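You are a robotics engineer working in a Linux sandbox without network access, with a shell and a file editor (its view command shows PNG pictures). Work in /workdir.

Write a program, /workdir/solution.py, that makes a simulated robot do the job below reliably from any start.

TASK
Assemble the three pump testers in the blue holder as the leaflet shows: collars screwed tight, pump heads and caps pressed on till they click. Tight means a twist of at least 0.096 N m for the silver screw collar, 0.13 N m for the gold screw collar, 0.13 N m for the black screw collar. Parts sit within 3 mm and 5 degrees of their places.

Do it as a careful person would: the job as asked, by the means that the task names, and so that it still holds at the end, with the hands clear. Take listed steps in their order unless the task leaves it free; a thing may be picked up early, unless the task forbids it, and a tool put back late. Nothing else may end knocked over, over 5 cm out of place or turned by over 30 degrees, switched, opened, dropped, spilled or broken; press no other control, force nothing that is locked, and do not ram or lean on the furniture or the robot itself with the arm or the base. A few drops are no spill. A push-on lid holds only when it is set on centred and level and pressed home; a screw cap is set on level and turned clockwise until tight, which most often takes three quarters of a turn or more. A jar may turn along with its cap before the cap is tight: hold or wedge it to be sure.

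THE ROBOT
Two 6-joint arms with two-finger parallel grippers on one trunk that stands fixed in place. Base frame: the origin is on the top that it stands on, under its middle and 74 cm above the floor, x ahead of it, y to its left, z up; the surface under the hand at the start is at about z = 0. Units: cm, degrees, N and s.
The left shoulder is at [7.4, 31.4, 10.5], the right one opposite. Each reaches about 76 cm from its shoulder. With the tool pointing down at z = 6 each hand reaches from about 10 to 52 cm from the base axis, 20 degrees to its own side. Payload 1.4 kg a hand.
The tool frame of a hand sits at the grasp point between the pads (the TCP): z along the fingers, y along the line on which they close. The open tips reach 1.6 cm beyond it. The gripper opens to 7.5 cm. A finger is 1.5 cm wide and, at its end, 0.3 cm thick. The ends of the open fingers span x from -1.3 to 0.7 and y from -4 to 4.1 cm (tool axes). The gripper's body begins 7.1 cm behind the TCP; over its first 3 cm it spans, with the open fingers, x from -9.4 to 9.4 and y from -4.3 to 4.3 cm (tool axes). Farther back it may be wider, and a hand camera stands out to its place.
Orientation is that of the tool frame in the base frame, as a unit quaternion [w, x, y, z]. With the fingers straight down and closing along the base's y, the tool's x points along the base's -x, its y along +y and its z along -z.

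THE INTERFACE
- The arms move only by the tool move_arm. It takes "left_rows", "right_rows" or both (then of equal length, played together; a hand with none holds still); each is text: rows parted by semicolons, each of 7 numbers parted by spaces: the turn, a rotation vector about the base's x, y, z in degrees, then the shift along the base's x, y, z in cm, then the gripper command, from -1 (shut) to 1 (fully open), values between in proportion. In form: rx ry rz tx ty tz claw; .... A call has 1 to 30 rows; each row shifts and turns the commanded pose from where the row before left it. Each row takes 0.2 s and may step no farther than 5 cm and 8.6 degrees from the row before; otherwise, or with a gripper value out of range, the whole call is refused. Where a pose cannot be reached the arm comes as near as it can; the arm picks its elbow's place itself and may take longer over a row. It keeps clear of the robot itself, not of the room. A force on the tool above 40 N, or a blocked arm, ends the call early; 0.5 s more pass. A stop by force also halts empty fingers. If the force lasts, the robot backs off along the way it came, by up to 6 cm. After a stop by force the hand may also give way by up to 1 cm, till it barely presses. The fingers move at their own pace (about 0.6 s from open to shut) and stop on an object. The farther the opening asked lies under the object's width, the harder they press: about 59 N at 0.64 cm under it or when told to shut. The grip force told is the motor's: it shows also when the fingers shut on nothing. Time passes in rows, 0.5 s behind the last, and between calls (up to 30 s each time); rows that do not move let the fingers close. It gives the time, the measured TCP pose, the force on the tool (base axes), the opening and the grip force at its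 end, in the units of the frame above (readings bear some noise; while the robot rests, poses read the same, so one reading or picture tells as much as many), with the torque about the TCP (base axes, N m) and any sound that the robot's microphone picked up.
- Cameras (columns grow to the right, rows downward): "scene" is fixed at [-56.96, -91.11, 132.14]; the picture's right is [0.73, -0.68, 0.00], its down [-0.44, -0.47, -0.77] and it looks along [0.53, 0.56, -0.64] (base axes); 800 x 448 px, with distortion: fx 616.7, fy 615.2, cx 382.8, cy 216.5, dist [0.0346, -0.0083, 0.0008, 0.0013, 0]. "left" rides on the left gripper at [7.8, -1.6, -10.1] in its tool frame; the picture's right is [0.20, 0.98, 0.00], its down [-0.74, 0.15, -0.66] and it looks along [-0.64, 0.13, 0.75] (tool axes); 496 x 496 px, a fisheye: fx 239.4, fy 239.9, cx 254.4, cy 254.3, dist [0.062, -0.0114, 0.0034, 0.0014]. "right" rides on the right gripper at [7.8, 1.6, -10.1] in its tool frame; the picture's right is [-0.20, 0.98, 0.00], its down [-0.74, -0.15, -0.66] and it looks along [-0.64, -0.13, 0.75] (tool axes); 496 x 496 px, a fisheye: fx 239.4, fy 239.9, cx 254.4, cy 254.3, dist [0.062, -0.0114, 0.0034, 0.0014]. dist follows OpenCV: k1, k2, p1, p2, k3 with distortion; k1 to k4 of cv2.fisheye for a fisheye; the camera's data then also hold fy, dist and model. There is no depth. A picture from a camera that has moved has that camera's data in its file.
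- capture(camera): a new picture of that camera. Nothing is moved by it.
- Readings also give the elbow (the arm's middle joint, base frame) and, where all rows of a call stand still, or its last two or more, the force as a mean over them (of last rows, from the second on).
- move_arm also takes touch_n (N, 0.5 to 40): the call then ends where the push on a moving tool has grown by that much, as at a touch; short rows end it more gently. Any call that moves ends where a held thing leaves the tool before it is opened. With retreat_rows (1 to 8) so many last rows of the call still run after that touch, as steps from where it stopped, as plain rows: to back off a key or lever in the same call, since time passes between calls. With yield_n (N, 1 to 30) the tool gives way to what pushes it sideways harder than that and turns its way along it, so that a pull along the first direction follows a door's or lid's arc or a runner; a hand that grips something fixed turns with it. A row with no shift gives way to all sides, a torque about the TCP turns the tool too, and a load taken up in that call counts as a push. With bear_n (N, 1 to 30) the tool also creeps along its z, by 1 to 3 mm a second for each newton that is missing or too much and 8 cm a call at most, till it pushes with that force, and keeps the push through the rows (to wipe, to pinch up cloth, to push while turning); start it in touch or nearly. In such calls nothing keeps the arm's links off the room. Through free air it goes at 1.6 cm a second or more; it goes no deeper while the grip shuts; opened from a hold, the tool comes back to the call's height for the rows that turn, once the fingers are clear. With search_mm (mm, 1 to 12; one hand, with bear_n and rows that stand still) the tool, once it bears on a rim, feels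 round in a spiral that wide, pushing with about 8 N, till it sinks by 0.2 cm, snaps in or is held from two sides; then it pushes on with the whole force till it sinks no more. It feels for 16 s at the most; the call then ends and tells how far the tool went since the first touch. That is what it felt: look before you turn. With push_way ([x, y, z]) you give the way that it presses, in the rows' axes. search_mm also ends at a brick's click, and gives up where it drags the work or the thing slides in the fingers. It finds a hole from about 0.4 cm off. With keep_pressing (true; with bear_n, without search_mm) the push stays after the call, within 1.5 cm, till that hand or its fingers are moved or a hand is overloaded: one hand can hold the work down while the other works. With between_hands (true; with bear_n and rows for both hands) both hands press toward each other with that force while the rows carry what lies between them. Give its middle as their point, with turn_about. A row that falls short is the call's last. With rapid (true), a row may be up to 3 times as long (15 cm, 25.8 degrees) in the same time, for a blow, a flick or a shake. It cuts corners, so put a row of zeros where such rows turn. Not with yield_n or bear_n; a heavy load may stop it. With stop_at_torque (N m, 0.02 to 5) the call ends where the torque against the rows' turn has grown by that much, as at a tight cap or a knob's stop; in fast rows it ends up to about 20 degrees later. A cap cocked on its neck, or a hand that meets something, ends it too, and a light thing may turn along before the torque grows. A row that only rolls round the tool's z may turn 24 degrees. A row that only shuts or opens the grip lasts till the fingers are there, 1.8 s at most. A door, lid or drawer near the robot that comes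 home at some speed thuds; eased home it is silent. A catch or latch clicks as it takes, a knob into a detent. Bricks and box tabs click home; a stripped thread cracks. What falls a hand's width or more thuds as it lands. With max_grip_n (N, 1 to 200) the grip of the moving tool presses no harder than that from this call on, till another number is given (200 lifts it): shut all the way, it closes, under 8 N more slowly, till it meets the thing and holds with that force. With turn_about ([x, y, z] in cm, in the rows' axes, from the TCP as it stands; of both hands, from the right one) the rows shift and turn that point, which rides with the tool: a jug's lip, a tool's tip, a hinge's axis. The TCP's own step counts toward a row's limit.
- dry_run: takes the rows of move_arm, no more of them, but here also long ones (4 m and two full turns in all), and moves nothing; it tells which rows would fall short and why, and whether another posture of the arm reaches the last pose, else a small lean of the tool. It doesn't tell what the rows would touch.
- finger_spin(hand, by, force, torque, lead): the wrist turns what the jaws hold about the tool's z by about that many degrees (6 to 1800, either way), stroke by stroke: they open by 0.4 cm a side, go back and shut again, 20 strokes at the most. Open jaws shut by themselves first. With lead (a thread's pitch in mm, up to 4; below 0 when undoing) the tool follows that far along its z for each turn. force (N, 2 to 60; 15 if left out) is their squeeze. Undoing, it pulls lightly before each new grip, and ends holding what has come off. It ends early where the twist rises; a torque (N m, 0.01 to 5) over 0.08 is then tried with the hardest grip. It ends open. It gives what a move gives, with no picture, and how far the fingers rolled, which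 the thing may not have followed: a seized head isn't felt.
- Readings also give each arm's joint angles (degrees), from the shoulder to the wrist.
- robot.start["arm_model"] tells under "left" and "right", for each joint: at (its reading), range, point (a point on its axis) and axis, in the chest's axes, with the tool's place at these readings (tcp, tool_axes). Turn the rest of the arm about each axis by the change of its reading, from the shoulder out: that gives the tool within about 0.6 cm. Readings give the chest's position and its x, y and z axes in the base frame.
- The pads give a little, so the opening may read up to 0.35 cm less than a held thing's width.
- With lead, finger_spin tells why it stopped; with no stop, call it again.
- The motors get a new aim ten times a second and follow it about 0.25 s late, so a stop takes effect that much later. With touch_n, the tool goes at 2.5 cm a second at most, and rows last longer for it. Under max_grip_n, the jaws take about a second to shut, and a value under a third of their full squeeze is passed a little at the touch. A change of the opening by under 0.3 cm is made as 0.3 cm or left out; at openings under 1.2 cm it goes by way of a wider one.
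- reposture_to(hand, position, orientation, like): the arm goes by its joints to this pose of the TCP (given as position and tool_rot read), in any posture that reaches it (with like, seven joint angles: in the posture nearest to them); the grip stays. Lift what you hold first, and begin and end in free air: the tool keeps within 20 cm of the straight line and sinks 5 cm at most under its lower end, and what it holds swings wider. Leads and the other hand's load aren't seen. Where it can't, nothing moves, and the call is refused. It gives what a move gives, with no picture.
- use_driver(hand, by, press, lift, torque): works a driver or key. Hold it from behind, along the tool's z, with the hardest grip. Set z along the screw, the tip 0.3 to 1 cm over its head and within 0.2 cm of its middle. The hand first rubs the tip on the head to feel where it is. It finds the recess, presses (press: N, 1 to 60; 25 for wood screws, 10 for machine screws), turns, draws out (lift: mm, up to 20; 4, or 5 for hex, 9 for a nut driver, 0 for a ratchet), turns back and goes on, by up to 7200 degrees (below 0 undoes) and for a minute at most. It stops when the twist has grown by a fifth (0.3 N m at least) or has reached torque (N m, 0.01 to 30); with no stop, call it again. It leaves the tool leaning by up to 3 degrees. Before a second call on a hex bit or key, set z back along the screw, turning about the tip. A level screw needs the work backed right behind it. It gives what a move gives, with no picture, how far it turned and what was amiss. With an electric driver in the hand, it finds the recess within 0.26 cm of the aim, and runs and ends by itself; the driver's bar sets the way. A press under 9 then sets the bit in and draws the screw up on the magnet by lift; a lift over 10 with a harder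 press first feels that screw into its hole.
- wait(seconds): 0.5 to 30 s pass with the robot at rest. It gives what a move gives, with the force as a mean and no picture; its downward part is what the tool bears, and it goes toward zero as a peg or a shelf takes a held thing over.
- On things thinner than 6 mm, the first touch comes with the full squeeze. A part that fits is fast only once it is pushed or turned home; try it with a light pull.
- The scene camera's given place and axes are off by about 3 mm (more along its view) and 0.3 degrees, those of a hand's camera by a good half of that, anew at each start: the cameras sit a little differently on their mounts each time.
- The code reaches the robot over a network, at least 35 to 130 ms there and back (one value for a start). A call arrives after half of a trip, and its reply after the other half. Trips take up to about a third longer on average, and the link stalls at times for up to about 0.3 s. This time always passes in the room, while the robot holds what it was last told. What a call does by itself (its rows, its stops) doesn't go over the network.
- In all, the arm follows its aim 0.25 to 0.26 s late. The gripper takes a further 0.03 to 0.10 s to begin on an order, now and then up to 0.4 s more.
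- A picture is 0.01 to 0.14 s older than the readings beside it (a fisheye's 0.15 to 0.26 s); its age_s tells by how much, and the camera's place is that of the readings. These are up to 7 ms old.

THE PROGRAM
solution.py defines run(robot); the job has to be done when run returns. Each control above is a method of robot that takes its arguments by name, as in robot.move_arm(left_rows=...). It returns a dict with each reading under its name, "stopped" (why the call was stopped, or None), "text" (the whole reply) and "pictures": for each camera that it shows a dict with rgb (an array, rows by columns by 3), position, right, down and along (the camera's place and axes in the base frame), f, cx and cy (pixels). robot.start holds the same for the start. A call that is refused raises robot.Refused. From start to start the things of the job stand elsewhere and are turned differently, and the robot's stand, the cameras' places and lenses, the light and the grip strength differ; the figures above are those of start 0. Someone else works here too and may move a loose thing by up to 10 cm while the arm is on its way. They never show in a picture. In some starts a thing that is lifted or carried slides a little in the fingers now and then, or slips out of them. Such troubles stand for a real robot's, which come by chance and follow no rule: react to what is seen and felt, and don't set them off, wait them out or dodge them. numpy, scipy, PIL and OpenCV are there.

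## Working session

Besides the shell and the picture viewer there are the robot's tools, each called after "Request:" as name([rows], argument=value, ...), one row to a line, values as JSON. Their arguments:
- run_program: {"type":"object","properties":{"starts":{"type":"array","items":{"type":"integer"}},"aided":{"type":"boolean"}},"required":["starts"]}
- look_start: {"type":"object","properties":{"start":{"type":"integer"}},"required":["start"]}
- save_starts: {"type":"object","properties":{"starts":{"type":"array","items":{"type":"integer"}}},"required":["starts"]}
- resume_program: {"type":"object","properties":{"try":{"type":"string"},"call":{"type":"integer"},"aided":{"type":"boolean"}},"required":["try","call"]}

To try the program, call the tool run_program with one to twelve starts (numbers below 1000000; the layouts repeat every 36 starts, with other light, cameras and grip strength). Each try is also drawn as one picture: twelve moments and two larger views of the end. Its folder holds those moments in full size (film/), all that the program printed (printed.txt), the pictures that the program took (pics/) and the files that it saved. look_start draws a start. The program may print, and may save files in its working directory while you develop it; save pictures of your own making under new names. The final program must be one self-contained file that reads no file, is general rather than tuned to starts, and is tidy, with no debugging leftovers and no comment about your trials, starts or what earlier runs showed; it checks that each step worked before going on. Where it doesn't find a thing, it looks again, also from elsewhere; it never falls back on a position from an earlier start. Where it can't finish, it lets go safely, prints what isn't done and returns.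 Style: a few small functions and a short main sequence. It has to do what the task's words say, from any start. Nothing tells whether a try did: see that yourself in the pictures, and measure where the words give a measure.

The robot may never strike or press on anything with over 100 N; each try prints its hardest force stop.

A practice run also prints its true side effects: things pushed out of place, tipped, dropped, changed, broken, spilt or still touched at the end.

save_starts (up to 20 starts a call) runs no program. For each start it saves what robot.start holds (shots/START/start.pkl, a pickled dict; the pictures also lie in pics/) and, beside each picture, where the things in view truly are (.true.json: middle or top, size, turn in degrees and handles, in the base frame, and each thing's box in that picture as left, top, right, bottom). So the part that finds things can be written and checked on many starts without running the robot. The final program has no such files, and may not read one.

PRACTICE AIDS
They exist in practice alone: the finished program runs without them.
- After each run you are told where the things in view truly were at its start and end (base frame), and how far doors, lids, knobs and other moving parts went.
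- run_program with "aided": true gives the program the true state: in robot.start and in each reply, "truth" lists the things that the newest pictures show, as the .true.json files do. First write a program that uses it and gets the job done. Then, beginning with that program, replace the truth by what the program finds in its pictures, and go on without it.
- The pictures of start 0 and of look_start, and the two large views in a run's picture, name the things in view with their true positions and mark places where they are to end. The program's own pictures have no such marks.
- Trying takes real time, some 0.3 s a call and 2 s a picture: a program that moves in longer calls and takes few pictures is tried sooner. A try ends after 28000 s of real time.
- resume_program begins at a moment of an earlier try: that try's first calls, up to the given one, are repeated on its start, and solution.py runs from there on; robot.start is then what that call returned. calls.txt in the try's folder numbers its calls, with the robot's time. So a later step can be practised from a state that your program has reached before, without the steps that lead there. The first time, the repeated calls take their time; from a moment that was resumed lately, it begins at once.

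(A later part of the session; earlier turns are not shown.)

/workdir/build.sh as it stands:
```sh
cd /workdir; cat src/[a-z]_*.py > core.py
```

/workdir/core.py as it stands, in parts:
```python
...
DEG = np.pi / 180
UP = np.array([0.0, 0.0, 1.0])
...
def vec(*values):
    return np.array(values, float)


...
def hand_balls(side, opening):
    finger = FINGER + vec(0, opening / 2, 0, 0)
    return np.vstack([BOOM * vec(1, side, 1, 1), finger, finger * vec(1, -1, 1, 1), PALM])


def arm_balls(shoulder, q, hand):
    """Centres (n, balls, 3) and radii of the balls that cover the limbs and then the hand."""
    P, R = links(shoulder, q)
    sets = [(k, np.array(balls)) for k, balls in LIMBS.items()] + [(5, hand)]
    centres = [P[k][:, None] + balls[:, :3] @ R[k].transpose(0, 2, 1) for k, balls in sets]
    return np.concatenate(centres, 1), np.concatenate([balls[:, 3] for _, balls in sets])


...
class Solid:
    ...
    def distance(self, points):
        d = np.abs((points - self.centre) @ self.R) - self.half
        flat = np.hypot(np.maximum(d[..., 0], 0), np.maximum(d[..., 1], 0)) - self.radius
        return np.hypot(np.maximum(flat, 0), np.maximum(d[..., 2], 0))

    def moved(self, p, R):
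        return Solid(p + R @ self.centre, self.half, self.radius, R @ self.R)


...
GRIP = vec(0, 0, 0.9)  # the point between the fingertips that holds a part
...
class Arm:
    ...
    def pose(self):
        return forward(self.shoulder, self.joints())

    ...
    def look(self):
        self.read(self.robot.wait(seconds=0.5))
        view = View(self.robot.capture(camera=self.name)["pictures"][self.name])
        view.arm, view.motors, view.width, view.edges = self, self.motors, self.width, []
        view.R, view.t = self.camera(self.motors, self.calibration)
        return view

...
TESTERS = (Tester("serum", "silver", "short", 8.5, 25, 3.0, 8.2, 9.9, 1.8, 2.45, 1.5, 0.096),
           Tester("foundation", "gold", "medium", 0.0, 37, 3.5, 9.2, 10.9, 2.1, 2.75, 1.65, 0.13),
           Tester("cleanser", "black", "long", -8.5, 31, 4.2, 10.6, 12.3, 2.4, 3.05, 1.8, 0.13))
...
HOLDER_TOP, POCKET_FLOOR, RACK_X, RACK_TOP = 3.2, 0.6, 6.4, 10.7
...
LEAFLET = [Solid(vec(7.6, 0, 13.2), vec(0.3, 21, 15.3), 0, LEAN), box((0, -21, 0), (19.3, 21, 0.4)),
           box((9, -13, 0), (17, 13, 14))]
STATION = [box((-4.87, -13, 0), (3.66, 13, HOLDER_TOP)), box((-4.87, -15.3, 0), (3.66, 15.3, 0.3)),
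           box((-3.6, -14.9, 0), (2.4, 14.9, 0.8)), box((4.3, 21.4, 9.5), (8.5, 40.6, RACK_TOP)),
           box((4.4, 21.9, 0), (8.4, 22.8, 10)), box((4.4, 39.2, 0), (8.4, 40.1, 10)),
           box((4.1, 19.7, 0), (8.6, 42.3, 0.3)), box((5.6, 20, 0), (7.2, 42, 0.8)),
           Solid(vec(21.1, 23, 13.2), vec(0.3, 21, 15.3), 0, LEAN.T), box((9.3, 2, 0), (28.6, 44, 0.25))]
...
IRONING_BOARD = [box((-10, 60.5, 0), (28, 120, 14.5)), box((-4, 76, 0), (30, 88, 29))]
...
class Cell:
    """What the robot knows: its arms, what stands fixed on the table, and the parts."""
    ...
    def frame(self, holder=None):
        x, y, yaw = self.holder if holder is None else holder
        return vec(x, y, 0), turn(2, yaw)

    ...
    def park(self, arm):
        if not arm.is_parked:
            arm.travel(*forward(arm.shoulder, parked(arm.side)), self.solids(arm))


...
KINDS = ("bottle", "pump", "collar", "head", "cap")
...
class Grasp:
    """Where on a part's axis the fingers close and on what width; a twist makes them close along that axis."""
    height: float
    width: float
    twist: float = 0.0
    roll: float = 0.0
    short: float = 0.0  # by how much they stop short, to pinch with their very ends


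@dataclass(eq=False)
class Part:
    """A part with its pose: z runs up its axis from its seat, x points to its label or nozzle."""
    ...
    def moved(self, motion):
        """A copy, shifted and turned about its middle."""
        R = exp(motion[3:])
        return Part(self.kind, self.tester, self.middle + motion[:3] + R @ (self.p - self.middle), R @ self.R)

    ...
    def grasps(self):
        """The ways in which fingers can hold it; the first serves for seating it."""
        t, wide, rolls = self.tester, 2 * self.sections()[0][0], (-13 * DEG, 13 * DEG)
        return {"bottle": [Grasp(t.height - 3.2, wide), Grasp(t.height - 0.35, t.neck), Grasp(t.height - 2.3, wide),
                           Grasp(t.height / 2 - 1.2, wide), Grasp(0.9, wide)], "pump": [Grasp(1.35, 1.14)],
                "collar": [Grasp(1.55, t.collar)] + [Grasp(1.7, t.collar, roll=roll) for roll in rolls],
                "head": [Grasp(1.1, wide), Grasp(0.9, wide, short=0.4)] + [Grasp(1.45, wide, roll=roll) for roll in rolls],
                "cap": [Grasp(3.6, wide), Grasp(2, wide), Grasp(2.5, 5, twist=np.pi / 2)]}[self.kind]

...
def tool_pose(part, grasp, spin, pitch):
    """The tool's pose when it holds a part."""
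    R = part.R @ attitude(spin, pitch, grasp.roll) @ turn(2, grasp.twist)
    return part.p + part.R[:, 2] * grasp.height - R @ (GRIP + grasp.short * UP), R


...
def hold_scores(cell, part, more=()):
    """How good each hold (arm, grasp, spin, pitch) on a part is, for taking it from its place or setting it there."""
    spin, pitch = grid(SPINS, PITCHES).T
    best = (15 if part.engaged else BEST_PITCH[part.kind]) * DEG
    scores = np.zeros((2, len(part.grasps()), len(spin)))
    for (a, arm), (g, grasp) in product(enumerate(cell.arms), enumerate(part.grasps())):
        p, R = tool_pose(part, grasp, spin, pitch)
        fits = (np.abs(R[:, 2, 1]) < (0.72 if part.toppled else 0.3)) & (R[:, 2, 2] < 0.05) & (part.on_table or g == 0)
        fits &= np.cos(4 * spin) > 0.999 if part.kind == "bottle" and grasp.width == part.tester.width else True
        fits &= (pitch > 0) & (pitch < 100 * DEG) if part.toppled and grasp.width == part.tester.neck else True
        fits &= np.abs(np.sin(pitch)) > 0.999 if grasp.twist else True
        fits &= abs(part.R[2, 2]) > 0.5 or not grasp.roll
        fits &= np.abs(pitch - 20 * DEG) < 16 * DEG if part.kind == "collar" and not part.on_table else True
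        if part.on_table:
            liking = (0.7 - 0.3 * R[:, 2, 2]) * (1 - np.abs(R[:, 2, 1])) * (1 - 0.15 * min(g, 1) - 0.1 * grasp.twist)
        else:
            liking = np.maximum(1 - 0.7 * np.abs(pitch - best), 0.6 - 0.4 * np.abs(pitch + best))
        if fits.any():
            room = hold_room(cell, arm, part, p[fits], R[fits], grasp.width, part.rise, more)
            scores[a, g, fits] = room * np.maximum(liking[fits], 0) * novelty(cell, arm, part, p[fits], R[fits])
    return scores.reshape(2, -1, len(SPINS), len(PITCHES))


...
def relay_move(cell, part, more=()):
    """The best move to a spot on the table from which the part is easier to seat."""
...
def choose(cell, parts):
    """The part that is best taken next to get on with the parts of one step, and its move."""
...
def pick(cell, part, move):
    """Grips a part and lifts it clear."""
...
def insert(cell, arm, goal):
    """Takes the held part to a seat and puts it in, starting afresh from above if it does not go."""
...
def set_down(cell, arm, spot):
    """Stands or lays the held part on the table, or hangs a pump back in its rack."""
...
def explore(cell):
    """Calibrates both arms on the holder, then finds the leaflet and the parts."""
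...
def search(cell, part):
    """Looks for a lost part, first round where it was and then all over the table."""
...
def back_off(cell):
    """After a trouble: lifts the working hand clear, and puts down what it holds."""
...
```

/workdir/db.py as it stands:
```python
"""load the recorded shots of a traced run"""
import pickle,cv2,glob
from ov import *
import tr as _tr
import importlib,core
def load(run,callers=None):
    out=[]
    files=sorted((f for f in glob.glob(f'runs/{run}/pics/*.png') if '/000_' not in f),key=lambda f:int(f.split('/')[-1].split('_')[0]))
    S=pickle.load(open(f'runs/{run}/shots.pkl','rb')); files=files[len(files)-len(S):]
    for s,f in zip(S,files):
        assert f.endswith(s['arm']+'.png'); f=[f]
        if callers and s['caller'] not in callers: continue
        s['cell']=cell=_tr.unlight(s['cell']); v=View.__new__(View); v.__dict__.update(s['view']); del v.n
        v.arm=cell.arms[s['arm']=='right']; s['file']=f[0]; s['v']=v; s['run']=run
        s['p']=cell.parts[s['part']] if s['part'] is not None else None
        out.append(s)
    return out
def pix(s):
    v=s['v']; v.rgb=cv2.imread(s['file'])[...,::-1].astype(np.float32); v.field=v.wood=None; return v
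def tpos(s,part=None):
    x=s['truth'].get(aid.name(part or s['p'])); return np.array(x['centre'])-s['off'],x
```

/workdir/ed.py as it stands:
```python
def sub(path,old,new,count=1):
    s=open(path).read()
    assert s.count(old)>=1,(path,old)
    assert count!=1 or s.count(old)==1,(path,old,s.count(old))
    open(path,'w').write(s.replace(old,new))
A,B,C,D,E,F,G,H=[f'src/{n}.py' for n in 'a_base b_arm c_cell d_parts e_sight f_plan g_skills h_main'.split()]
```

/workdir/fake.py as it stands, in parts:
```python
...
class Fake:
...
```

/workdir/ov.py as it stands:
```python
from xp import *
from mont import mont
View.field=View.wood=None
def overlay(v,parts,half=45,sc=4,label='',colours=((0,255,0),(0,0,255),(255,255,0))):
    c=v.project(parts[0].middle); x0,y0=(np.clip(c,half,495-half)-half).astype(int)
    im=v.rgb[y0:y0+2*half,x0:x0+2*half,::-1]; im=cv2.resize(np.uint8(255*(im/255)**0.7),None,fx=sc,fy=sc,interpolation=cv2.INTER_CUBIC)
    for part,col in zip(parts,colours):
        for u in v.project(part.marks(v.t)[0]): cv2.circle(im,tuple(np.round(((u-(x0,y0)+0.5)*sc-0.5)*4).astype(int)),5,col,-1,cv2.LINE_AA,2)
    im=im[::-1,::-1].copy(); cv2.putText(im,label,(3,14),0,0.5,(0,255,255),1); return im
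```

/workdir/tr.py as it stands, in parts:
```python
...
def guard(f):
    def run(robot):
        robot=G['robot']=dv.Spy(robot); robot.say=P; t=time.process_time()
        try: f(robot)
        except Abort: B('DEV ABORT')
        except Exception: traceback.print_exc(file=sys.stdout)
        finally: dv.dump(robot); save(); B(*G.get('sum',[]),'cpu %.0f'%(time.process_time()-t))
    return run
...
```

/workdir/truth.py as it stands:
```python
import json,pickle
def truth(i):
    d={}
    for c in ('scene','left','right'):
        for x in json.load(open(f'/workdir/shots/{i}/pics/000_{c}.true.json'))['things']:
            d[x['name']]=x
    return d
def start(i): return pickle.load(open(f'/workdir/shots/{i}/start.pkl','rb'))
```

```bash
cd /workdir; ls shots | wc -l; cat > a4.py <<'EOF'
import db,dv,tr,core,glob,sys,os
from core import *
from truth import *
from fake import Fake
np.set_printoptions(precision=1,suppress=True,linewidth=200)
for s in sorted(map(int,os.listdir('shots'))):
    if s>35: continue
    T=truth(s); r=Fake(s); cell=Cell(r)
    pump=[T[k]['centre'] for k in T if 'dip tube' in k]; nm=[k for k in T if 'dip tube' in k]
    if not pump: print(s,'no pump'); continue
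    ry={'short':25,'medium':37,'long':31}[nm[0].split()[0]]
    cell.holder=vec(pump[0][0]-RACK_X,pump[0][1]-ry,0)
    lf=T.get('tester leaflet'); 
    sol=[x.moved(*cell.frame()) for x in STATION+IRONING_BOARD]
    if lf: sol+=[x.moved(vec(lf['centre'][0]-7.6-2.4,lf['centre'][1],0),np.eye(3)) for x in LEAFLET[:1]]
    out=[]
    for arm in cell.arms:
        q0=arm.motors; q1=q0-vec(0,28,0,0,0,0)*DEG; q2=vec(-40*arm.side,-42,120,55,90,0)*DEG
        path=np.vstack([np.linspace(q0,q1,8),np.linspace(q1,q2,12)[1:]])
        c,rad=arm_balls(arm.nominal,path,hand_balls(arm.side,7.5))
        D=np.array([(x.distance(c)-rad).min(1) for x in sol])
        k=np.unravel_index(D.argmin(),D.shape)
        out.append(f'{arm.name} {arm.pose()[0]} start {D[:,0].min():.1f} min {D.min():.1f} solid {k[0]} step {k[1]}')
    print(s,cell.holder[:2],' | '.join(out))
EOF
python a4.py
```

```text
36
0 [31.6 18. ] left [22.  50.6 12.4] start 9.3 min 9.3 solid 3 step 0 | right [ 39.5 -29.4  11.5] start 3.5 min 3.5 solid 14 step 0
1 [31.6 18. ] left [21.8 51.  12.5] start 9.5 min 9.5 solid 3 step 0 | right [ 30.3 -29.5  11.9] start 6.7 min 6.7 solid 14 step 0
2 [31.6 18. ] left [30.2 29.6 12.3] start 0.2 min 0.2 solid 8 step 0 | right [ 39.2 -29.5  12.2] start 30.4 min 25.0 solid 0 step 18
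3 [31.6 18. ] left [16.  54.2 12.9] start 13.7 min 13.6 solid 3 step 13 | right [ 39.6 -29.5  11.7] start 4.0 min 4.0 solid 14 step 0
4 [31.6 18. ] left [18.4 52.9 11.8] start 11.1 min 11.1 solid 3 step 0 | right [ 39.2 -29.5  12.2] start 4.1 min 4.1 solid 14 step 0
5 [ 31.6 -22. ] left [39.5 29.5 11.3] start 1.4 min 1.2 solid 8 step 2 | right [ 39.3 -29.5  12.4] start 3.3 min 3.3 solid 8 step 1
6 [26.6 13. ] left [23.5 45.7 11.6] start 2.5 min 2.5 solid 8 step 0 | right [ 38.4 -22.2  11.8] start 0.7 min 0.7 solid 14 step 0
7 [ 31.6 -22. ] left [39.5 29.4 11.4] start 1.3 min 1.2 solid 8 step 1 | right [ 39.1 -29.5  11.9] start 1.3 min 1.3 solid 14 step 0
8 [31.6 -2. ] left [29.6 24.3 11.9] start 0.6 min 0.6 solid 8 step 0 | right [ 39.6 -29.5  11.4] start 3.5 min 3.5 solid 14 step 0
9 [ 31.6 -12. ] left [29.5 24.4 11.9] start 0.6 min 0.6 solid 8 step 0 | right [ 39.5 -29.5  11.5] start 3.6 min 3.6 solid 14 step 0
10 [31.6  8. ] left [30.  29.5 13.4] start 1.1 min 1.1 solid 8 step 0 | right [ 39.6 -29.6  11.5] start 4.1 min 4.1 solid 14 step 0
11 [31.6 -2. ] left [29.7 29.6 14.3] start 1.7 min 1.7 solid 8 step 0 | right [ 39.2 -29.4  11.8] start 3.1 min 3.1 solid 14 step 0
12 [ 31.6 -12. ] left [30.2 29.5 12.9] start 0.7 min 0.7 solid 8 step 0 | right [ 39.4 -29.4  11.7] start 0.2 min 0.2 solid 14 step 0
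13 [31.6 18. ] left [29.5 24.4 12. ] start 0.6 min 0.6 solid 8 step 0 | right [ 39.6 -29.4  11.5] start 30.1 min 25.0 solid 0 step 18
14 [31.6  8. ] left [29.9 29.5 14.6] start 2.1 min 2.1 solid 8 step 0 | right [ 39.2 -29.6  11.7] start 3.8 min 3.8 solid 14 step 0
15 [31.6 13. ] left [24.3 48.6 12.2] start 7.1 min 7.1 solid 8 step 0 | right [ 39.6 -29.5  11.5] start 3.9 min 3.9 solid 14 step 0
16 [31.6  8. ] left [27.  45.5 13.3] start 4.5 min 4.5 solid 8 step 0 | right [ 39.5 -29.5  11.6] start 2.7 min 2.7 solid 14 step 0
17 [31.6 -2. ] left [30.2 29.6 12.3] start 0.3 min 0.3 solid 8 step 0 | right [ 39.4 -29.5  11.6] start 3.9 min 3.9 solid 14 step 0
18 [31.6 18. ] left [21.4 51.  11.5] start 8.8 min 8.8 solid 3 step 0 | right [ 39.5 -29.5  11.6] start 4.3 min 4.3 solid 14 step 0
19 [31.6 13. ] left [29.6 24.3 11.5] start 0.3 min 0.3 solid 8 step 0 | right [ 39.5 -29.5  11.5] start 2.9 min 2.9 solid 14 step 0
20 [31.6  8. ] left [30.1 29.5 12.9] start 0.7 min 0.7 solid 8 step 0 | right [ 39.5 -29.5  12. ] start 3.5 min 3.5 solid 14 step 0
21 [31.6  8. ] left [29.6 24.3 11.8] start 0.6 min 0.6 solid 8 step 0 | right [ 30.3 -29.5  12.1] start 4.9 min 4.9 solid 14 step 0
22 [31.6  8. ] left [30.1 29.6 13. ] start 0.8 min 0.8 solid 8 step 0 | right [ 39.4 -29.5  11.5] start 3.0 min 3.0 solid 14 step 0
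23 [ 31.6 -12. ] left [29.6 24.3 12. ] start 0.6 min 0.6 solid 8 step 0 | right [ 39.4 -29.5  11.7] start 3.6 min 3.6 solid 14 step 0
24 [31.6 -2. ] left [30.2 29.6 12.7] start 0.6 min 0.6 solid 8 step 0 | right [ 39.4 -29.4  12. ] start 5.0 min 5.0 solid 14 step 0
25 [31.6 18. ] left [29.6 29.6 14.2] start 1.6 min 1.6 solid 8 step 0 | right [ 39.4 -29.6  11.6] start 30.2 min 25.0 solid 0 step 18
26 [31.6 18. ] left [20.8 51.5 11. ] start 8.8 min 8.8 solid 3 step 0 | right [ 39.4 -29.5  11.6] start 2.5 min 2.5 solid 14 step 0
27 [31.6  8. ] left [29.5 24.3 11.9] start 0.5 min 0.5 solid 8 step 0 | right [ 39.3 -29.5  11.8] start 4.3 min 4.3 solid 14 step 0
28 [31.6  8. ] left [23.  49.5 12.1] start 8.6 min 8.6 solid 3 step 0 | right [ 39.3 -29.5  12. ] start 4.4 min 4.4 solid 14 step 0
29 [ 31.6 -12. ] left [29.5 24.3 11.9] start 0.5 min 0.5 solid 8 step 0 | right [ 39.4 -29.6  11.5] start 3.3 min 3.3 solid 14 step 0
30 [31.6  8. ] left [25.5 47.3 12.2] start 5.7 min 5.7 solid 8 step 0 | right [ 39.3 -29.5  11.7] start 2.6 min 2.6 solid 14 step 0
31 [31.6 18. ] left [30.2 29.6 12.3] start 0.2 min 0.2 solid 8 step 0 | right [ 39.4 -29.5  11.6] start 30.2 min 25.0 solid 0 step 18
32 [31.6 18. ] left [30.1 29.5 13.1] start 0.8 min 0.8 solid 8 step 0 | right [ 39.5 -29.5  11.6] start 30.2 min 25.0 solid 0 step 18
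33 [31.6 -2. ] left [30.2 29.5 12.6] start 0.5 min 0.5 solid 8 step 0 | right [ 39.2 -29.6  11.8] start -0.0 min -0.0 solid 14 step 0
34 [ 31.6 -22. ] left [39.3 29.5 10.9] start 1.6 min 1.3 solid 8 step 2 | right [ 39.6 -29.5  11.4] start 3.3 min 3.2 solid 8 step 1
35 [26.6 13. ] left [23.6 45.7 12.2] start 2.8 min 2.8 solid 8 step 0 | right [ 39.4 -29.5  11.9] start 0.2 min 0.2 solid 14 step 0
```

```bash
cd /workdir; cat > e5.py <<'EOF'
from ed import *
sub(D,'''    short: float = 0.0  # by how much they stop short, to pinch with their very ends
''','''    short: float = 0.0  # by how much they stop short, to pinch with their very ends
    aside: float = 0.0  # by how much they stay aside, to pinch with their edges
''')
sub(D,'''                "collar": [Grasp(1.55, t.collar)] + [Grasp(1.7, t.collar, roll=roll) for roll in rolls],
                "head": [Grasp(1.1, wide), Grasp(0.9, wide, short=0.4)] + [Grasp(1.45, wide, roll=roll) for roll in rolls],
''','''                "collar": [Grasp(1.55, t.collar), Grasp(1.4, t.collar, short=0.3, aside=0.4)] + [
                    Grasp(1.7, t.collar, roll=roll) for roll in rolls],
                "head": [Grasp(1.1, wide), Grasp(0.9, wide, short=0.4), Grasp(0.9, wide, short=0.35, aside=0.45)] + [
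                    Grasp(1.45, wide, roll=roll) for roll in rolls],
''')
sub(F,'''- R @ (GRIP + grasp.short * UP), R''','''- R @ (GRIP + vec(grasp.aside, 0, grasp.short)), R''')
sub(F,'''(1 - 0.15 * min(g, 1) - 0.1 * grasp.twist)''','''(1 - 0.15 * min(g, 1) - 0.1 * grasp.twist - 0.5 * grasp.aside)''')
EOF
PYTHONPATH=/workdir python e5.py; sh build.sh; cat > solution.py <<'EOF'
import sys;sys.path.insert(0,'/workdir')
import core,tr,dv
from core import *
def go(robot):
    cell=Cell(robot); cell.parts=[Part(k,t) for k in KINDS for t in TESTERS]
    explore(cell)
    head=[p for p in cell.parts if str(p)=='serum head'][0]
    trouble=False
    for k in range(6):
        try:
            if trouble: back_off(cell)
            trouble=False
            if head.p is None: search(cell,head)
            part,move=choose(cell,[head])
            if not move.goal.on_table:
                move=relay_move(cell,head)
            pick(cell,part,move); set_down(cell,move.arm,move.goal)
            if part is head: break
        except Trouble as t: core.print('Trying again',t); trouble=True
    cell.park(cell.arms[0]); cell.arms[0].look()
run=tr.guard(go)
EOF
cp solution.py head_solution.py
```

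```text
(no output)
```

Request:
run_program(starts=[1034,206,242], aided=true)

```text
start 1034: the program ran to its end; ended at 282 s after 208 calls; force stops 0; side effects: none; picture: runs/051_start1034/film.png
truly, at the start (base frame, cm): serum tester bottle middle [23.3, -3.5, 4.1], turned -11.0 degrees; short dip tube pump middle [38.0, 43.0, 8.5], turned -90.0 degrees; foundation tester bottle middle [12.6, -8.6, 4.6], turned 76.0 degrees; medium dip tube pump middle [38.0, 55.0, 8.0], turned -90.0 degrees; cleanser tester bottle middle [36.5, -4.7, 5.3], turned -144.0 degrees; long dip tube pump middle [38.0, 49.0, 7.3], turned -90.0 degrees; silver screw collar middle [34.7, -15.7, 0.9], turned -122.0 degrees; silver pump head middle [11.4, 23.7, 0.8], turned 169.0 degrees; silver rimmed cap middle [19.5, 30.7, 1.4], turned -161.0 degrees; gold screw collar middle [15.7, 11.4, 0.9], turned 78.0 degrees; gold pump head middle [15.3, 46.4, 0.8], turned 96.0 degrees; gold rimmed cap middle [20.3, 20.6, 1.6], turned 40.0 degrees; black screw collar middle [17.7, -18.1, 0.9], turned -41.0 degrees; black pump head middle [23.0, 40.8, 0.8], turned -46.0 degrees; black rimmed cap middle [27.8, -20.2, 1.8], turned 173.0 degrees; tester leaflet middle [51.7, -2.8, 13.3], turned -90.0 degrees
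truly, at the end (base frame, cm): serum tester bottle middle [23.3, -3.5, 4.1], turned -11.0 degrees; short dip tube pump middle [38.0, 43.0, 8.5], turned -90.0 degrees; foundation tester bottle middle [12.6, -8.6, 4.6], turned 76.0 degrees; medium dip tube pump middle [38.0, 55.0, 8.0], turned -90.0 degrees; cleanser tester bottle middle [36.5, -4.7, 5.3], turned -144.0 degrees; long dip tube pump middle [38.0, 49.0, 7.3], turned -90.0 degrees; silver screw collar middle [34.7, -15.7, 0.9], turned -122.0 degrees; silver pump head middle [22.6, 57.2, 0.8], turned -64.0 degrees; silver rimmed cap middle [19.5, 30.7, 1.4], turned -161.0 degrees; gold screw collar middle [15.7, 11.4, 0.9], turned 78.0 degrees; gold pump head middle [15.3, 46.4, 0.8], turned 96.0 degrees; gold rimmed cap middle [20.3, 20.6, 1.6], turned 40.0 degrees; black pump head middle [23.0, 40.8, 0.8], turned -46.0 degrees; black rimmed cap middle [27.8, -20.2, 1.8], turned 173.0 degrees; carton leaflet middle [50.8, 41.0, 13.3], turned 90.0 degrees
[208 282] cpu 94

start 206: the program ran to its end; ended at 278 s after 209 calls; force stops 0; side effects: none; picture: runs/051_start206/film.png
truly, at the start (base frame, cm): serum tester bottle middle [23.3, -3.5, 4.1], turned -11.0 degrees; short dip tube pump middle [38.0, 43.0, 8.5], turned -90.0 degrees; foundation tester bottle middle [12.6, -8.6, 4.6], turned 76.0 degrees; medium dip tube pump middle [38.0, 55.0, 8.0], turned -90.0 degrees; cleanser tester bottle middle [36.5, -4.7, 5.3], turned -144.0 degrees; long dip tube pump middle [38.0, 49.0, 7.3], turned -90.0 degrees; silver screw collar middle [34.7, -15.7, 0.9], turned -122.0 degrees; silver pump head middle [11.4, 23.7, 0.8], turned 169.0 degrees; silver rimmed cap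 middle [19.5, 30.7, 1.4], turned -161.0 degrees; gold screw collar middle [15.7, 11.4, 0.9], turned 78.0 degrees; gold pump head middle [15.3, 46.4, 0.8], turned 96.0 degrees; gold rimmed cap middle [20.3, 20.6, 1.6], turned 40.0 degrees; black screw collar middle [17.7, -18.1, 0.9], turned -41.0 degrees; black pump head middle [23.0, 40.8, 0.8], turned -46.0 degrees; black rimmed cap middle [27.8, -20.2, 1.8], turned 173.0 degrees; tester leaflet middle [51.7, -2.8, 13.3], turned -90.0 degrees
truly, at the end (base frame, cm): serum tester bottle middle [23.3, -3.5, 4.1], turned -11.0 degrees; short dip tube pump middle [38.0, 43.0, 8.5], turned -90.0 degrees; medium dip tube pump middle [38.0, 55.0, 8.0], turned -90.0 degrees; cleanser tester bottle middle [36.5, -4.7, 5.3], turned -144.0 degrees; long dip tube pump middle [38.0, 49.0, 7.3], turned -90.0 degrees; silver screw collar middle [34.7, -15.7, 0.9], turned -122.0 degrees; silver pump head middle [17.6, 59.0, 0.8], turned -171.0 degrees; silver rimmed cap middle [19.5, 30.7, 1.4], turned -161.0 degrees; gold screw collar middle [15.7, 11.4, 0.9], turned 78.0 degrees; gold pump head middle [15.3, 46.4, 0.8], turned 96.0 degrees; gold rimmed cap middle [20.3, 20.6, 1.6], turned 40.0 degrees; black screw collar middle [17.7, -18.1, 0.9], turned -41.0 degrees; black pump head middle [23.0, 40.8, 0.8], turned -46.0 degrees; carton leaflet middle [50.8, 41.0, 13.3], turned 90.0 degrees
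[209 278] cpu 95

start 242: the program ran to its end; ended at 281 s after 211 calls; force stops 0; side effects: none; picture: runs/051_start242/film.png
truly, at the start (base frame, cm): serum tester bottle middle [23.3, -3.5, 4.1], turned -11.0 degrees; short dip tube pump middle [38.0, 43.0, 8.5], turned -90.0 degrees; foundation tester bottle middle [12.6, -8.6, 4.6], turned 76.0 degrees; medium dip tube pump middle [38.0, 55.0, 8.0], turned -90.0 degrees; cleanser tester bottle middle [36.5, -4.7, 5.3], turned -144.0 degrees; long dip tube pump middle [38.0, 49.0, 7.3], turned -90.0 degrees; silver screw collar middle [34.7, -15.7, 0.9], turned -122.0 degrees; silver pump head middle [11.4, 23.7, 0.8], turned 169.0 degrees; silver rimmed cap middle [19.5, 30.7, 1.4], turned -161.0 degrees; gold screw collar middle [15.7, 11.4, 0.9], turned 78.0 degrees; gold pump head middle [15.3, 46.4, 0.8], turned 96.0 degrees; gold rimmed cap middle [20.3, 20.6, 1.6], turned 40.0 degrees; black screw collar middle [17.7, -18.1, 0.9], turned -41.0 degrees; black pump head middle [23.0, 40.8, 0.8], turned -46.0 degrees; black rimmed cap middle [27.8, -20.2, 1.8], turned 173.0 degrees; tester leaflet middle [51.7, -2.8, 13.3], turned -90.0 degrees
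truly, at the end (base frame, cm): serum tester bottle middle [23.3, -3.5, 4.1], turned -11.0 degrees; short dip tube pump middle [38.0, 43.0, 8.5], turned -90.0 degrees; medium dip tube pump middle [38.0, 55.0, 8.0], turned -90.0 degrees; cleanser tester bottle middle [36.5, -4.7, 5.3], turned -144.0 degrees; long dip tube pump middle [38.0, 49.0, 7.3], turned -90.0 degrees; silver screw collar middle [34.7, -15.7, 0.9], turned -122.0 degrees; silver pump head middle [26.6, 50.4, 0.8], turned -105.0 degrees; silver rimmed cap middle [19.5, 30.7, 1.4], turned -161.0 degrees; gold screw collar middle [15.7, 11.4, 0.9], turned 78.0 degrees; gold pump head middle [15.3, 46.4, 0.8], turned 96.0 degrees; gold rimmed cap middle [20.3, 20.6, 1.6], turned 40.0 degrees; black screw collar middle [17.7, -18.1, 0.9], turned -41.0 degrees; black pump head middle [23.0, 40.8, 0.8], turned -46.0 degrees; carton leaflet middle [50.8, 41.0, 13.3], turned 90.0 degrees
[211 281] cpu 95
```

```bash
cd /workdir; for s in 1034 206 242; do echo == $s; sed -n '/PICK/,$p' runs/051_start$s/trace.txt | grep -vE "^\[[0-9 ]+\] +dry" | cut -c1-210 | head -16; grep -c "leave" runs/051_start$s/trace.txt; grep leave runs/051_start$s/trace.txt | sed 's/np.int64//g' | cut -c1-80 | head -70 | awk '{printf "%s %s%s%s%s; ", $6,$7,$8,$9,$10}'; echo; done
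```

```text
== 1034
[179 187] PICK serum head left at [10.5  24.39  0.8 ] grasp 2 pitch -20 spin 352 score 0.14 RELAY [21.87 57.27  0.8 ] T-B [ 0.15 -0.55  0.  ] tilt 0/0
[181 243]    travel left [11.34 24.28  5.92] miss [-0.56  0.07  0.19] q [-25.1  -16.89 139.69  70.45  97.6  -19.6 ]
[183 244] look approach left
[183 244]   fit <genexpr> serum head score 0.54 paint 0.84 moved [-0.05 -0.2   0.  ] rot [0. 0. 0.] T-B [ 0.2  -0.35  0.  ] (along -0.24 across -0.32) tilt 0/0
[185 247]    settle approach [11.3  24.08  5.92] miss [ 0.05 -0.06  0.05] rot [-0.08 -0.16  0.08] lines 1 bias [-0.05 -0.08 -0.15  0.05  0.04 -0.12]
[187 250]    settle approach [11.3  24.08  1.92] miss [-0.05 -0.02 -0.2 ] rot [-0.07 -0.19 -0.12] lines 1 bias [-0.17 -0.1   0.06 -0.26  0.05 -0.18]
[188 252]    grip pick (0, 55) w 1.37 f 54.3
[190 253] look measure_hold left
[190 253]   fit measure_hold serum head score 0.61 paint 0.84 moved [-0.07  0.07 -0.  ] rot [0. 0. 0.] T-B [ 0.37 -0.32  0.  ] (along -0.40 across -0.27) tilt 0/0
[190 253]   HOLD serum head held [0.14 0.06 2.32] T-B [ 0.33 -0.32  0.  ] (along -0.37 across -0.27) tilt 0/0
[192 255]    line lift [11.34 24.08  6.12] f 0 miss [0.01 0.08 0.25] rot [0.58 0.42 0.1 ] F [-2.5  1.9 -2.1] w 1.37 
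[192 255]    REGAIN lift [-0.01  0.45 -0.62  0.78 -0.28 -0.21]
[196 262]    travel left [21.48 58.11  6.13] miss [ 0.26  0.29 -0.25] q [ 75.79  29.73  85.81  75.09 104.8  -43.3 ]
[196 262]   still carry serum head T-B [-0.16  0.06  0.25] (along -0.13 across 0.12) tilt 1/1
[197 265]    settle set_down [21.48 58.11  2.73] miss [0.05 0.02 0.12] rot [ 0.15 -0.03  0.29] lines 1 bias [-0.01 -0.28  0.07 -0.02  0.07 -0.3 ]
[199 269]    lower set_down -> -0.22 at [ 0.1  -0.04 -0.22] F [-0.3  0.   1.3] TRUE [-31.17  -7.14 -10.5 ] tilt 2
7
0 ((0),(0),(0),(20)); 0 ((0),(0),(47),(21)); 0 ((0),(0),(47),(20)); 0 ((0),(0),(0),(21)); 0 ((0),(0),(1),(20)); 0 ((0),(0),(47),(22)); 0 ((0),(0),(2),(19)); 
== 206
[180 183] PICK serum head left at [10.5  24.13  0.8 ] grasp 2 pitch -20 spin 352 score 0.13 RELAY [17.01 58.92  0.8 ] T-B [ 0.23 -0.3   0.  ] tilt 0/0
[182 240]    travel left [11.34 24.02  5.92] miss [-0.68  0.17 -0.13] q [-25.99 -17.21 138.98  71.1   97.88 -20.39]
[184 241] look approach left
[184 241]   fit <genexpr> serum head score 0.54 paint 0.84 moved [ 0.   -0.15  0.  ] rot [0. 0. 0.] T-B [ 0.23 -0.15  0.  ] (along -0.24 across -0.12) tilt 0/0
[186 244]    settle approach [11.34 23.87  5.92] miss [-0.14  0.01 -0.04] rot [ 0.02  0.16 -0.49] lines 1 bias [-0.45 -0.04  0.2  -0.    0.04  0.05]
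[188 247]    settle approach [11.34 23.87  1.92] miss [ 0.02 -0.04 -0.19] rot [ 0.11 -0.1  -0.03] lines 1 bias [-0.57  0.12  0.31 -0.31  0.01 -0.07]
[189 249]    grip pick (0, 55) w 1.38 f 53.9
[191 250] look measure_hold left
[191 250]   fit measure_hold serum head score 0.48 paint 0.80 moved [ 0.01 -0.09  0.  ] rot [0. 0. 0.] T-B [ 0.22 -0.08 -0.  ] (along -0.23 across -0.05) tilt 0/0
[191 250]   HOLD serum head held [ 0.03 -0.09  2.25] T-B [ 0.23 -0.08 -0.  ] (along -0.24 across -0.05) tilt 0/0
[193 252]    line lift [11.31 23.9   6.11] f 0 miss [-0.07 -0.04  0.38] rot [-0.66 -0.12  0.15] F [-2.   3.1 -1.4] w 1.38 
[193 252]    REGAIN lift [ 0.38 -0.96 -0.37  0.98  0.42  0.39]
[197 258]    travel left [17.78 59.18  6.1 ] miss [ 0.16  0.34 -0.2 ] q [57.91 28.02 88.64 73.52 78.2  40.6 ]
[197 258]   still carry serum head T-B [-0.02  0.16  0.2 ] (along -0.02 across 0.16) tilt 0/0
[198 261]    settle set_down [17.78 59.18  2.7 ] miss [0.06 0.08 0.17] rot [ 0.15 -0.03  0.08] lines 1 bias [-0.02 -0.02 -0.41  0.32 -0.03 -0.12]
[200 265]    lower set_down -> -0.21 at [ 0.07  0.07 -0.21] F [-1.3 -1.4  0.7] TRUE [  6.63  34.7  -10.6 ] tilt 1
8
0 ((0),(0),(0),(20)); 0 ((0),(0),(0),(21)); 0 ((0),(0),(1),(20)); 0 ((0),(0),(47),(22)); 0 ((0),(0),(47),(21)); 0 ((0),(0),(47),(20)); 0 ((0),(0),(2),(19)); 0 ((0),(0),(46),(22)); 
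== 242
[181 181] PICK serum head left at [10.5  24.18  0.8 ] grasp 2 pitch -20 spin 352 score 0.13 RELAY [25.81 50.36  0.8 ] T-B [ 0.21 -0.3   0.  ] tilt 0/0
[183 240]    travel left [11.34 24.06  5.92] miss [-0.52 -0.05  0.05] q [-25.5  -17.01 139.67  70.79  97.6  -20.  ]
[185 242] look approach left
[185 242]   fit <genexpr> serum head score 0.53 paint 0.81 moved [-0.06 -0.12  0.  ] rot [0. 0. 0.] T-B [ 0.28 -0.18  0.  ] (along -0.30 across -0.14) tilt 0/0
[187 244]    settle approach [11.28 23.94  5.92] miss [-0.02 -0.06 -0.01] rot [-0.22 -0.2  -0.12] lines 1 bias [-0.2  -0.28  0.08 -0.08  0.13 -0.04]
[189 248]    settle approach [11.28 23.94  1.92] miss [ 0.03  0.07 -0.23] rot [ 0.23 -0.11 -0.04] lines 1 bias [-0.2  -0.1   0.23 -0.4   0.   -0.06]
[190 250]    grip pick (0, 55) w 1.4 f 54.5
[192 251] look measure_hold left
[192 251]   fit measure_hold serum head score 0.52 paint 0.60 moved [ 0.16 -0.08  0.  ] rot [0. 0. 0.] T-B [ 0.12 -0.05 -0.  ] (along -0.13 across -0.04) tilt 0/0
[192 251]   HOLD serum head held [-0.05 -0.06  2.27] T-B [ 0.21 -0.06 -0.01] (along -0.22 across -0.04) tilt 0/0
[194 253]    line lift [11.24 23.91  6.16] f 0 miss [-0.03 -0.13  0.47] rot [-0.46 -0.23  0.12] F [-1.  -0.6 -1.9] w 1.4 
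[194 253]    REGAIN lift [-0.08 -0.89 -0.71  1.18  0.36 -0.09]
[198 260]    travel left [25.9  51.09  6.15] miss [-0.1   0.09 -0.14] q [ 56.28  28.39  88.01  76.62  99.21 -23.6 ]
[198 260]   still carry serum head T-B [0.01 0.12 0.36] (along -0.12 across 0.01) tilt 1/1
[199 263]    settle set_down [25.9  51.09  2.75] miss [ 0.06  0.09 -0.01] rot [-0.1  -0.12  0.28] lines 1 bias [ 0.14  0.21 -0.28  0.08  0.19 -0.08]
[202 268]    lower set_down -> -0.32 at [-0.01 -0.12 -0.32] F [-2.  -2.3 -0.2] TRUE [-22.42   9.73 -10.6 ] tilt 2
9
0 ((0),(0),(0),(20)); 0 ((0),(0),(0),(21)); 0 ((0),(0),(47),(21)); 0 ((0),(0),(1),(20)); 0 ((0),(0),(47),(22)); 0 ((0),(0),(47),(20)); 0 ((0),(0),(2),(19)); 0 ((0),(0),(46),(22)); 0 ((0),(0),(46),(23)); 
```

```bash
cd /workdir; cat eps.py; cat drop.py; for d in runs/047_*; do echo == $d; grep -E "DROP|FOUNDAS|GIVE" $d/trace.txt | cut -c1-190; done
```

```text
"""drop episodes of harness runs: the first views of each search"""
import db,re,glob,pickle,sys,cv2,aid
from db import *
np.set_printoptions(precision=2,suppress=True,linewidth=200)
def episodes(run):
    S=db.load(run); L=open(f'runs/{run}/trace.txt').read().split('\n'); out=[]
    for i,l in enumerate(L):
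        if m:=re.match(r'\[(\d+) \d+\] DROP (\w+ \w+) .* from \[(.*)\]',l):
            n=int(m[1]); end=next((int(x.split()[0][1:]) for x in L[i:] if re.search('FOUND|GIVE|PICK',x)),10**9)
            shots=[s for s in S if n<s['n']<=end and s['caller']=='survey']
            if not shots: continue
            cell=shots[0]['cell']; part=next(p for p in cell.parts if str(p)==m[2])
            for s in shots: s['v'].arm=cell.arms[s['arm']=='right']
            T=[s['truth'][aid.name(part)] for s in shots if s['truth'][aid.name(part)]['n']>n+3]
            if not T: print('never seen',run,part); continue
            x=T[min(3,len(T)-1)]
            out.append(dict(run=run,n=n,name=m[2],cell=cell,part=part,shots=shots,true=x,centre=np.array(x['centre'])-shots[0]['off']))
    return out
def views(e,k=99): return [db.pix(s) for s in e['shots'][:k]]
def free(e):
    for s in e['shots']: s['v'].rgb=s['v'].field=None
def all_eps(pat):
    for d in sorted(glob.glob(f'runs/{pat}*/shots.pkl')):
        try: yield from episodes(d.split('/')[1])
        except AssertionError: print('bad',d)
"""dev harness: lets go of parts in mid-carry, to practise the recovery"""
import sys,numpy as np,core,tr,aid
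from core import *
from tr import G,P,B
S=dict(kinds=('pump','collar','head','cap'),upto='cap',only=None,count={},rng=None,most=1,eps=[])
CALL=Arm.call
def call(arm,aims,options):
    part=arm.part
    names=[f.f_code.co_name for f in frames()]
    if part and S['only'] is None: g=np.random.default_rng(int(abs(G['cell'].holder[1])*1e6)); S['only']={k:TESTERS[g.integers(3)] for k in KINDS}
    if part and part.kind in S['kinds'] and part.tester is S['only'][part.kind] and S['count'].get(str(part),0)<S['most'] and 'carry' in names and 'travel' in names and 'park' not in names and 'insert' in names and len(aims)>3:
        if S['rng'] is None: S['rng']=np.random.default_rng(int(abs(G['cell'].holder[1])*1e6))
        S['count'][str(part)]=S['count'].get(str(part),0)+1
        k=int(S['rng'].integers(0,len(aims)-2))
        steps,rows=arm.rows(aims[:k+3],0); key=arm.name+'_rows'; R=[r.split() for r in rows[key].split(';')]
        for r in R[k:]: r[6]='%.3f'%min(2*(arm.width+0.9)/7.5-1,1)
        arm.read(arm.robot.move_arm(**{key:';'.join(' '.join(r) for r in R)})); arm.aim=aims[k+2]
        CALL(arm,[arm.aim]*5,{})
        P(f'DROP {part} row {k}/{len(aims)} from {arm.pose()[0]} w {arm.width}')
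        S['eps'].append([str(part),G['robot'].clock,None])
        return True
    return CALL(arm,aims,options)
def frames():
    f=sys._getframe(1)
    while f: yield f; f=f.f_back
Arm.call=call
def state(part):
    x=G['robot'].truth.get(aid.name(part))
    return f"true {np.array(x['centre'])-tr.off()} tilt {x['tilt']} yaw {x['yaw']} z {x['foot_top_z']}"+(' OLD' if x['n']<G['robot'].n-1 else '') if x else ''
def assemble(cell):
    G['most']=60
    for kind in KINDS[:KINDS.index(S['upto'])+1]:
        troubled,n=False,0
        while left:=[p for p in cell.parts if p.kind==kind and not p.done and p.tester not in S.setdefault('out',[])]:
            try:
                if troubled: core.back_off(cell)
                troubled=False
                core.next_move(cell,left)
                if not any(p.fell and not p.done for p in left): n=0
            except Trouble as t:
                P(f'Trying again: {t}.'); troubled=True; n+=1
                if n<9: continue
                give_up(cell,left,'too many'); n=0
            except Hopeless as t: give_up(cell,left,t); n=0; troubled=True
    for p in cell.parts:
        if str(p) in S['count']: B(p,'OK' if p.done else 'FAILED',state(p) if not p.done else '')
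def give_up(cell,left,why):
    part=next((p for p in cell.parts if p.p is None),None) or next((p for p in left if p.fell),left[0]); S['out'].append(part.tester); cell.unknown_height=0; cell.leeway=LEEWAY
    B('GIVE UP',part,why,state(part))
    cell.parts=[p for p in cell.parts]
    for p in cell.parts:
        if p.tester is part.tester and p.p is None: p.p,p.R=vec(90,90,0),np.eye(3)
core.assemble=assemble
tr.wrap(core,'search',after=lambda c,r,cell,part:P('FOUNDAS',part,part.middle,part.R[:,2],state(part)))
== runs/047_start174
[471 734] DROP cleanser pump row 13/16 from [31.9   0.05 24.62] w 0.0
[708 1032] GIVE UP cleanser pump the cleanser pump is not to be found true [35.16  3.88  3.7 ] tilt 80 yaw 39.0 z [1.3, 6.2]
[891 1348] DROP foundation collar row 7/11 from [31.85  8.45 16.09] w 0.0
[1120 1620] GIVE UP foundation collar the foundation collar is not to be found true [30.46 -1.52 11.5 ] tilt 39 yaw -70.0 z [9.5, 13.5]
[1202 1748] DROP serum cap row 15/29 from [31.31 29.44 17.57] w 0.0
[1386 1996] GIVE UP serum cap the serum cap is not to be found true [45.36 20.28  1.7 ] tilt 90 yaw 94.0 z [-0.2, 3.7]
== runs/047_start175
[372 553] DROP cleanser pump row 10/14 from [31.13 10.43 24.88] w 0.0
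[597 819] FOUNDAS cleanser pump [15.28 15.36  0.79] [0.98 0.17 0.1 ] true [15.02 15.38  2.4 ] tilt 110 yaw 126.0 z [-1.3, 6.0]
[798 1095] GIVE UP cleanser pump the cleanser pump is not to be found true [15.02 15.38  2.4 ] tilt 110 yaw 126.0 z [-1.3, 6.0]
[1219 1787] DROP foundation cap row 10/16 from [29.03 20.3  20.7 ] w 0.0
[1238 1805] FOUNDAS foundation cap [20.75 30.78  1.59] [-0.98  0.17  0.  ] true [20.62 30.78  1.6 ] tilt 90 yaw 77.0 z [-0.2, 3.4]
[1331 1957] FOUNDAS serum cap [13.25 14.28  1.44] [ 0.57 -0.82 -0.  ] true [13.42 14.18  1.4 ] tilt 90 yaw -144.0 z [-0.1, 3.0]
== runs/047_start176
[295 472] DROP serum pump row 3/8 from [31.4  28.21 23.19] w 0.0
[318 498] FOUNDAS serum pump [22.15 31.13  0.67] [ 0.9  -0.42  0.1 ] true [22.1  31.26  0.6 ] tilt 85 yaw 91.0 z [-0.8, 2.1]
[360 546] GIVE UP serum pump there is no way to take hold of the serum pump true [22.1  31.26  0.6 ] tilt 85 yaw 91.0 z [-0.8, 2.1]
[581 893] DROP foundation collar row 2/11 from [39.66  3.23 13.89] w 0.0
[650 958] FOUNDAS foundation collar [39.5  -6.39  0.9 ] [0. 0. 1.] true [39.7  -6.54  0.9 ] tilt 0 yaw 1.0 z [0.0, 1.8]
[823 1227] DROP cleanser head row 2/8 from [28.94  6.96 18.39] w 0.0
[858 1265] FOUNDAS cleanser head [18.75 -5.39  0.9 ] [-1.    0.09  0.  ] true [18.7  -5.04  0.9 ] tilt 90 yaw -95.0 z [-0.4, 2.1]
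[974 1483] FOUNDAS foundation cap [20.5  26.36  1.59] [0.64 0.77 0.  ] true [20.6  26.36  1.6 ] tilt 90 yaw 139.0 z [-0.6, 3.8]
[987 1511] DROP foundation cap row 17/21 from [31.36 18.67 18.74] w 0.0
[1014 1544] FOUNDAS foundation cap [11.5  19.61  1.6 ] [0.57 0.82 0.  ] true [12.1  19.56  1.6 ] tilt 90 yaw 141.0 z [-0.1, 3.3]
== runs/047_start177
[267 384] DROP serum pump row 4/7 from [31.49  6.73 20.1 ] w 0.0
[302 426] FOUNDAS serum pump [34.85 20.41  0.67] [-0.86  0.5   0.1 ] true [34.94 20.12  0.8 ] tilt 88 yaw -119.0 z [-0.6, 2.1]
[593 885] FOUNDAS cleanser collar [ 22.25 -13.83   0.9 ] [0. 0. 1.] true [ 22.14 -14.08   0.9 ] tilt 0 yaw 122.0 z [0.0, 1.8]
[607 908] DROP cleanser collar row 1/7 from [ 27.3  -12.02  17.2 ] w 0.0
[626 925] FOUNDAS cleanser collar [ 24.25 -12.33   0.9 ] [0. 0. 1.] true [ 24.24 -12.38   0.9 ] tilt 0 yaw 109.0 z [0.0, 1.8]
[884 1342] DROP foundation head row 6/9 from [32.29 -2.28 15.63] w 0.0
[1079 1560] GIVE UP foundation head the foundation head is not to be found true [27.74 -4.48  4.  ] tilt 0 yaw 89.0 z [3.2, 4.8]
[1211 1915] FOUNDAS serum head [37.    2.67  0.8 ] [0. 0. 1.] true [35.14 21.92  0.8 ] tilt 0 yaw 94.0 z [0.0, 1.6]
[1313 2065] FOUNDAS serum head [35.   22.17  0.8 ] [0. 0. 1.] true [35.14 21.92  0.8 ] tilt 0 yaw 94.0 z [0.0, 1.6]
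[1370 2193] DROP serum cap row 9/18 from [29.11 23.37 16.79] w 0.0
[1389 2214] FOUNDAS serum cap [22.5  30.92  1.45] [-0.09  1.    0.  ] true [22.54 30.72  1.5 ] tilt 90 yaw -173.0 z [-0.4, 3.3]
== runs/047_start178
[280 419] DROP serum pump row 3/8 from [ 32.44 -11.22  21.69] w 0.0
[315 451] FOUNDAS serum pump [37.62 -8.49  0.67] [-0.42  0.9   0.1 ] true [37.68 -8.45  0.6 ] tilt 85 yaw 24.0 z [-1.0, 2.3]
[582 871] DROP foundation collar row 0/11 from [ 38.5  -40.53  10.04] w 0.0
[617 903] FOUNDAS foundation collar [ 34.5  -48.55   0.9 ] [0. 0. 1.] true [ 34.58 -48.65   0.9 ] tilt 0 yaw 175.0 z [0.0, 1.8]
[868 1296] FOUNDAS serum head [16.5   6.45  0.8 ] [0. 0. 1.] true [16.38  6.35  0.8 ] tilt 0 yaw -25.0 z [0.0, 1.6]
[928 1398] DROP foundation head row 9/19 from [38.62 -3.11 21.89] w 0.0
[1105 1600] GIVE UP foundation head the foundation head is not to be found true [35.78 26.35  4.3 ] tilt 1 yaw 89.0 z [3.5, 5.2] OLD
[1298 1995] DROP serum cap row 7/22 from [18.53  0.5  16.08] w 0.0
[1319 2022] FOUNDAS serum cap [32.75  2.95  1.45] [-0.42  0.91  0.  ] true [6.38 8.05 1.4 ] tilt 90 yaw 130.0 z [0.0, 2.9] OLD
== runs/047_start179
[409 598] DROP foundation pump row 10/15 from [28.98 15.76 22.1 ] w 0.0
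[428 614] FOUNDAS foundation pump [14.43 17.05  0.72] [ 0.96 -0.26  0.1 ] true [14.34 17.21  0.7 ] tilt 84 yaw 82.0 z [-1.2, 2.6]
[629 882] FOUNDAS foundation pump [14.43 17.05  0.72] [ 0.96 -0.26  0.1 ] true [14.34 17.21  0.7 ] tilt 84 yaw 82.0 z [-1.2, 2.6]
[884 1243] FOUNDAS foundation pump [14.43 17.05  0.72] [ 0.96 -0.26  0.1 ] true [14.34 17.21  0.7 ] tilt 84 yaw 82.0 z [-1.2, 2.6]
[1087 1516] GIVE UP foundation pump the foundation pump is not to be found true [14.34 17.21  0.7 ] tilt 84 yaw 82.0 z [-1.2, 2.6] OLD
[1103 1550] DROP serum collar row 3/12 from [25.13  6.57 21.97] w 0.0
[1130 1578] FOUNDAS serum collar [16.   16.86  1.37] [-0.17 -0.98  0.  ] true [ 14.54 -10.99   1.3 ] tilt 99 yaw -116.0 z [-0.2, 2.7]
[1236 1701] FOUNDAS serum collar [ 15.   -10.64   0.9 ] [0. 0. 1.] true [ 14.54 -10.99   1.3 ] tilt 99 yaw -116.0 z [-0.2, 2.7]
[1362 1894] GIVE UP serum collar too many true [37.54 10.81  1.3 ] tilt 99 yaw -128.0 z [-0.2, 2.7]
== runs/047_start180
[357 554] DROP foundation pump row 13/16 from [31.31 18.56 21.84] w 0.0
[586 835] GIVE UP foundation pump the foundation pump is not to be found true [31.77 22.5   3.8 ] tilt 83 yaw 69.0 z [1.8, 5.9]
[650 946] DROP serum collar row 6/12 from [33.14 22.99 15.46] w 0.0
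[864 1211] GIVE UP serum collar the serum collar is not to be found true [42.27 24.    1.2 ] tilt 0 yaw -64.0 z [0.3, 2.1]
== runs/047_start181
[299 486] DROP serum pump row 1/8 from [30.43 31.94 24.11] w 0.0
[334 521] FOUNDAS serum pump [39.37 26.84  0.67] [-0.34  0.93  0.1 ] true [39.46 26.53  0.7 ] tilt 87 yaw -159.0 z [-0.5, 2.0]
[591 937] DROP serum collar row 1/17 from [ 33.69 -12.25  10.72] w 0.0
[628 983] FOUNDAS serum collar [ 26.75 -21.97   0.9 ] [0. 0. 1.] true [ 26.76 -21.67   0.9 ] tilt 0 yaw -106.0 z [0.0, 1.8]
[946 1499] DROP cleanser head row 1/9 from [19.33 10.21 15.31] w 0.0
[1159 1754] GIVE UP cleanser head the cleanser head is not to be found true [14.76 14.73  0.8 ] tilt 0 yaw -92.0 z [0.0, 1.6]
```

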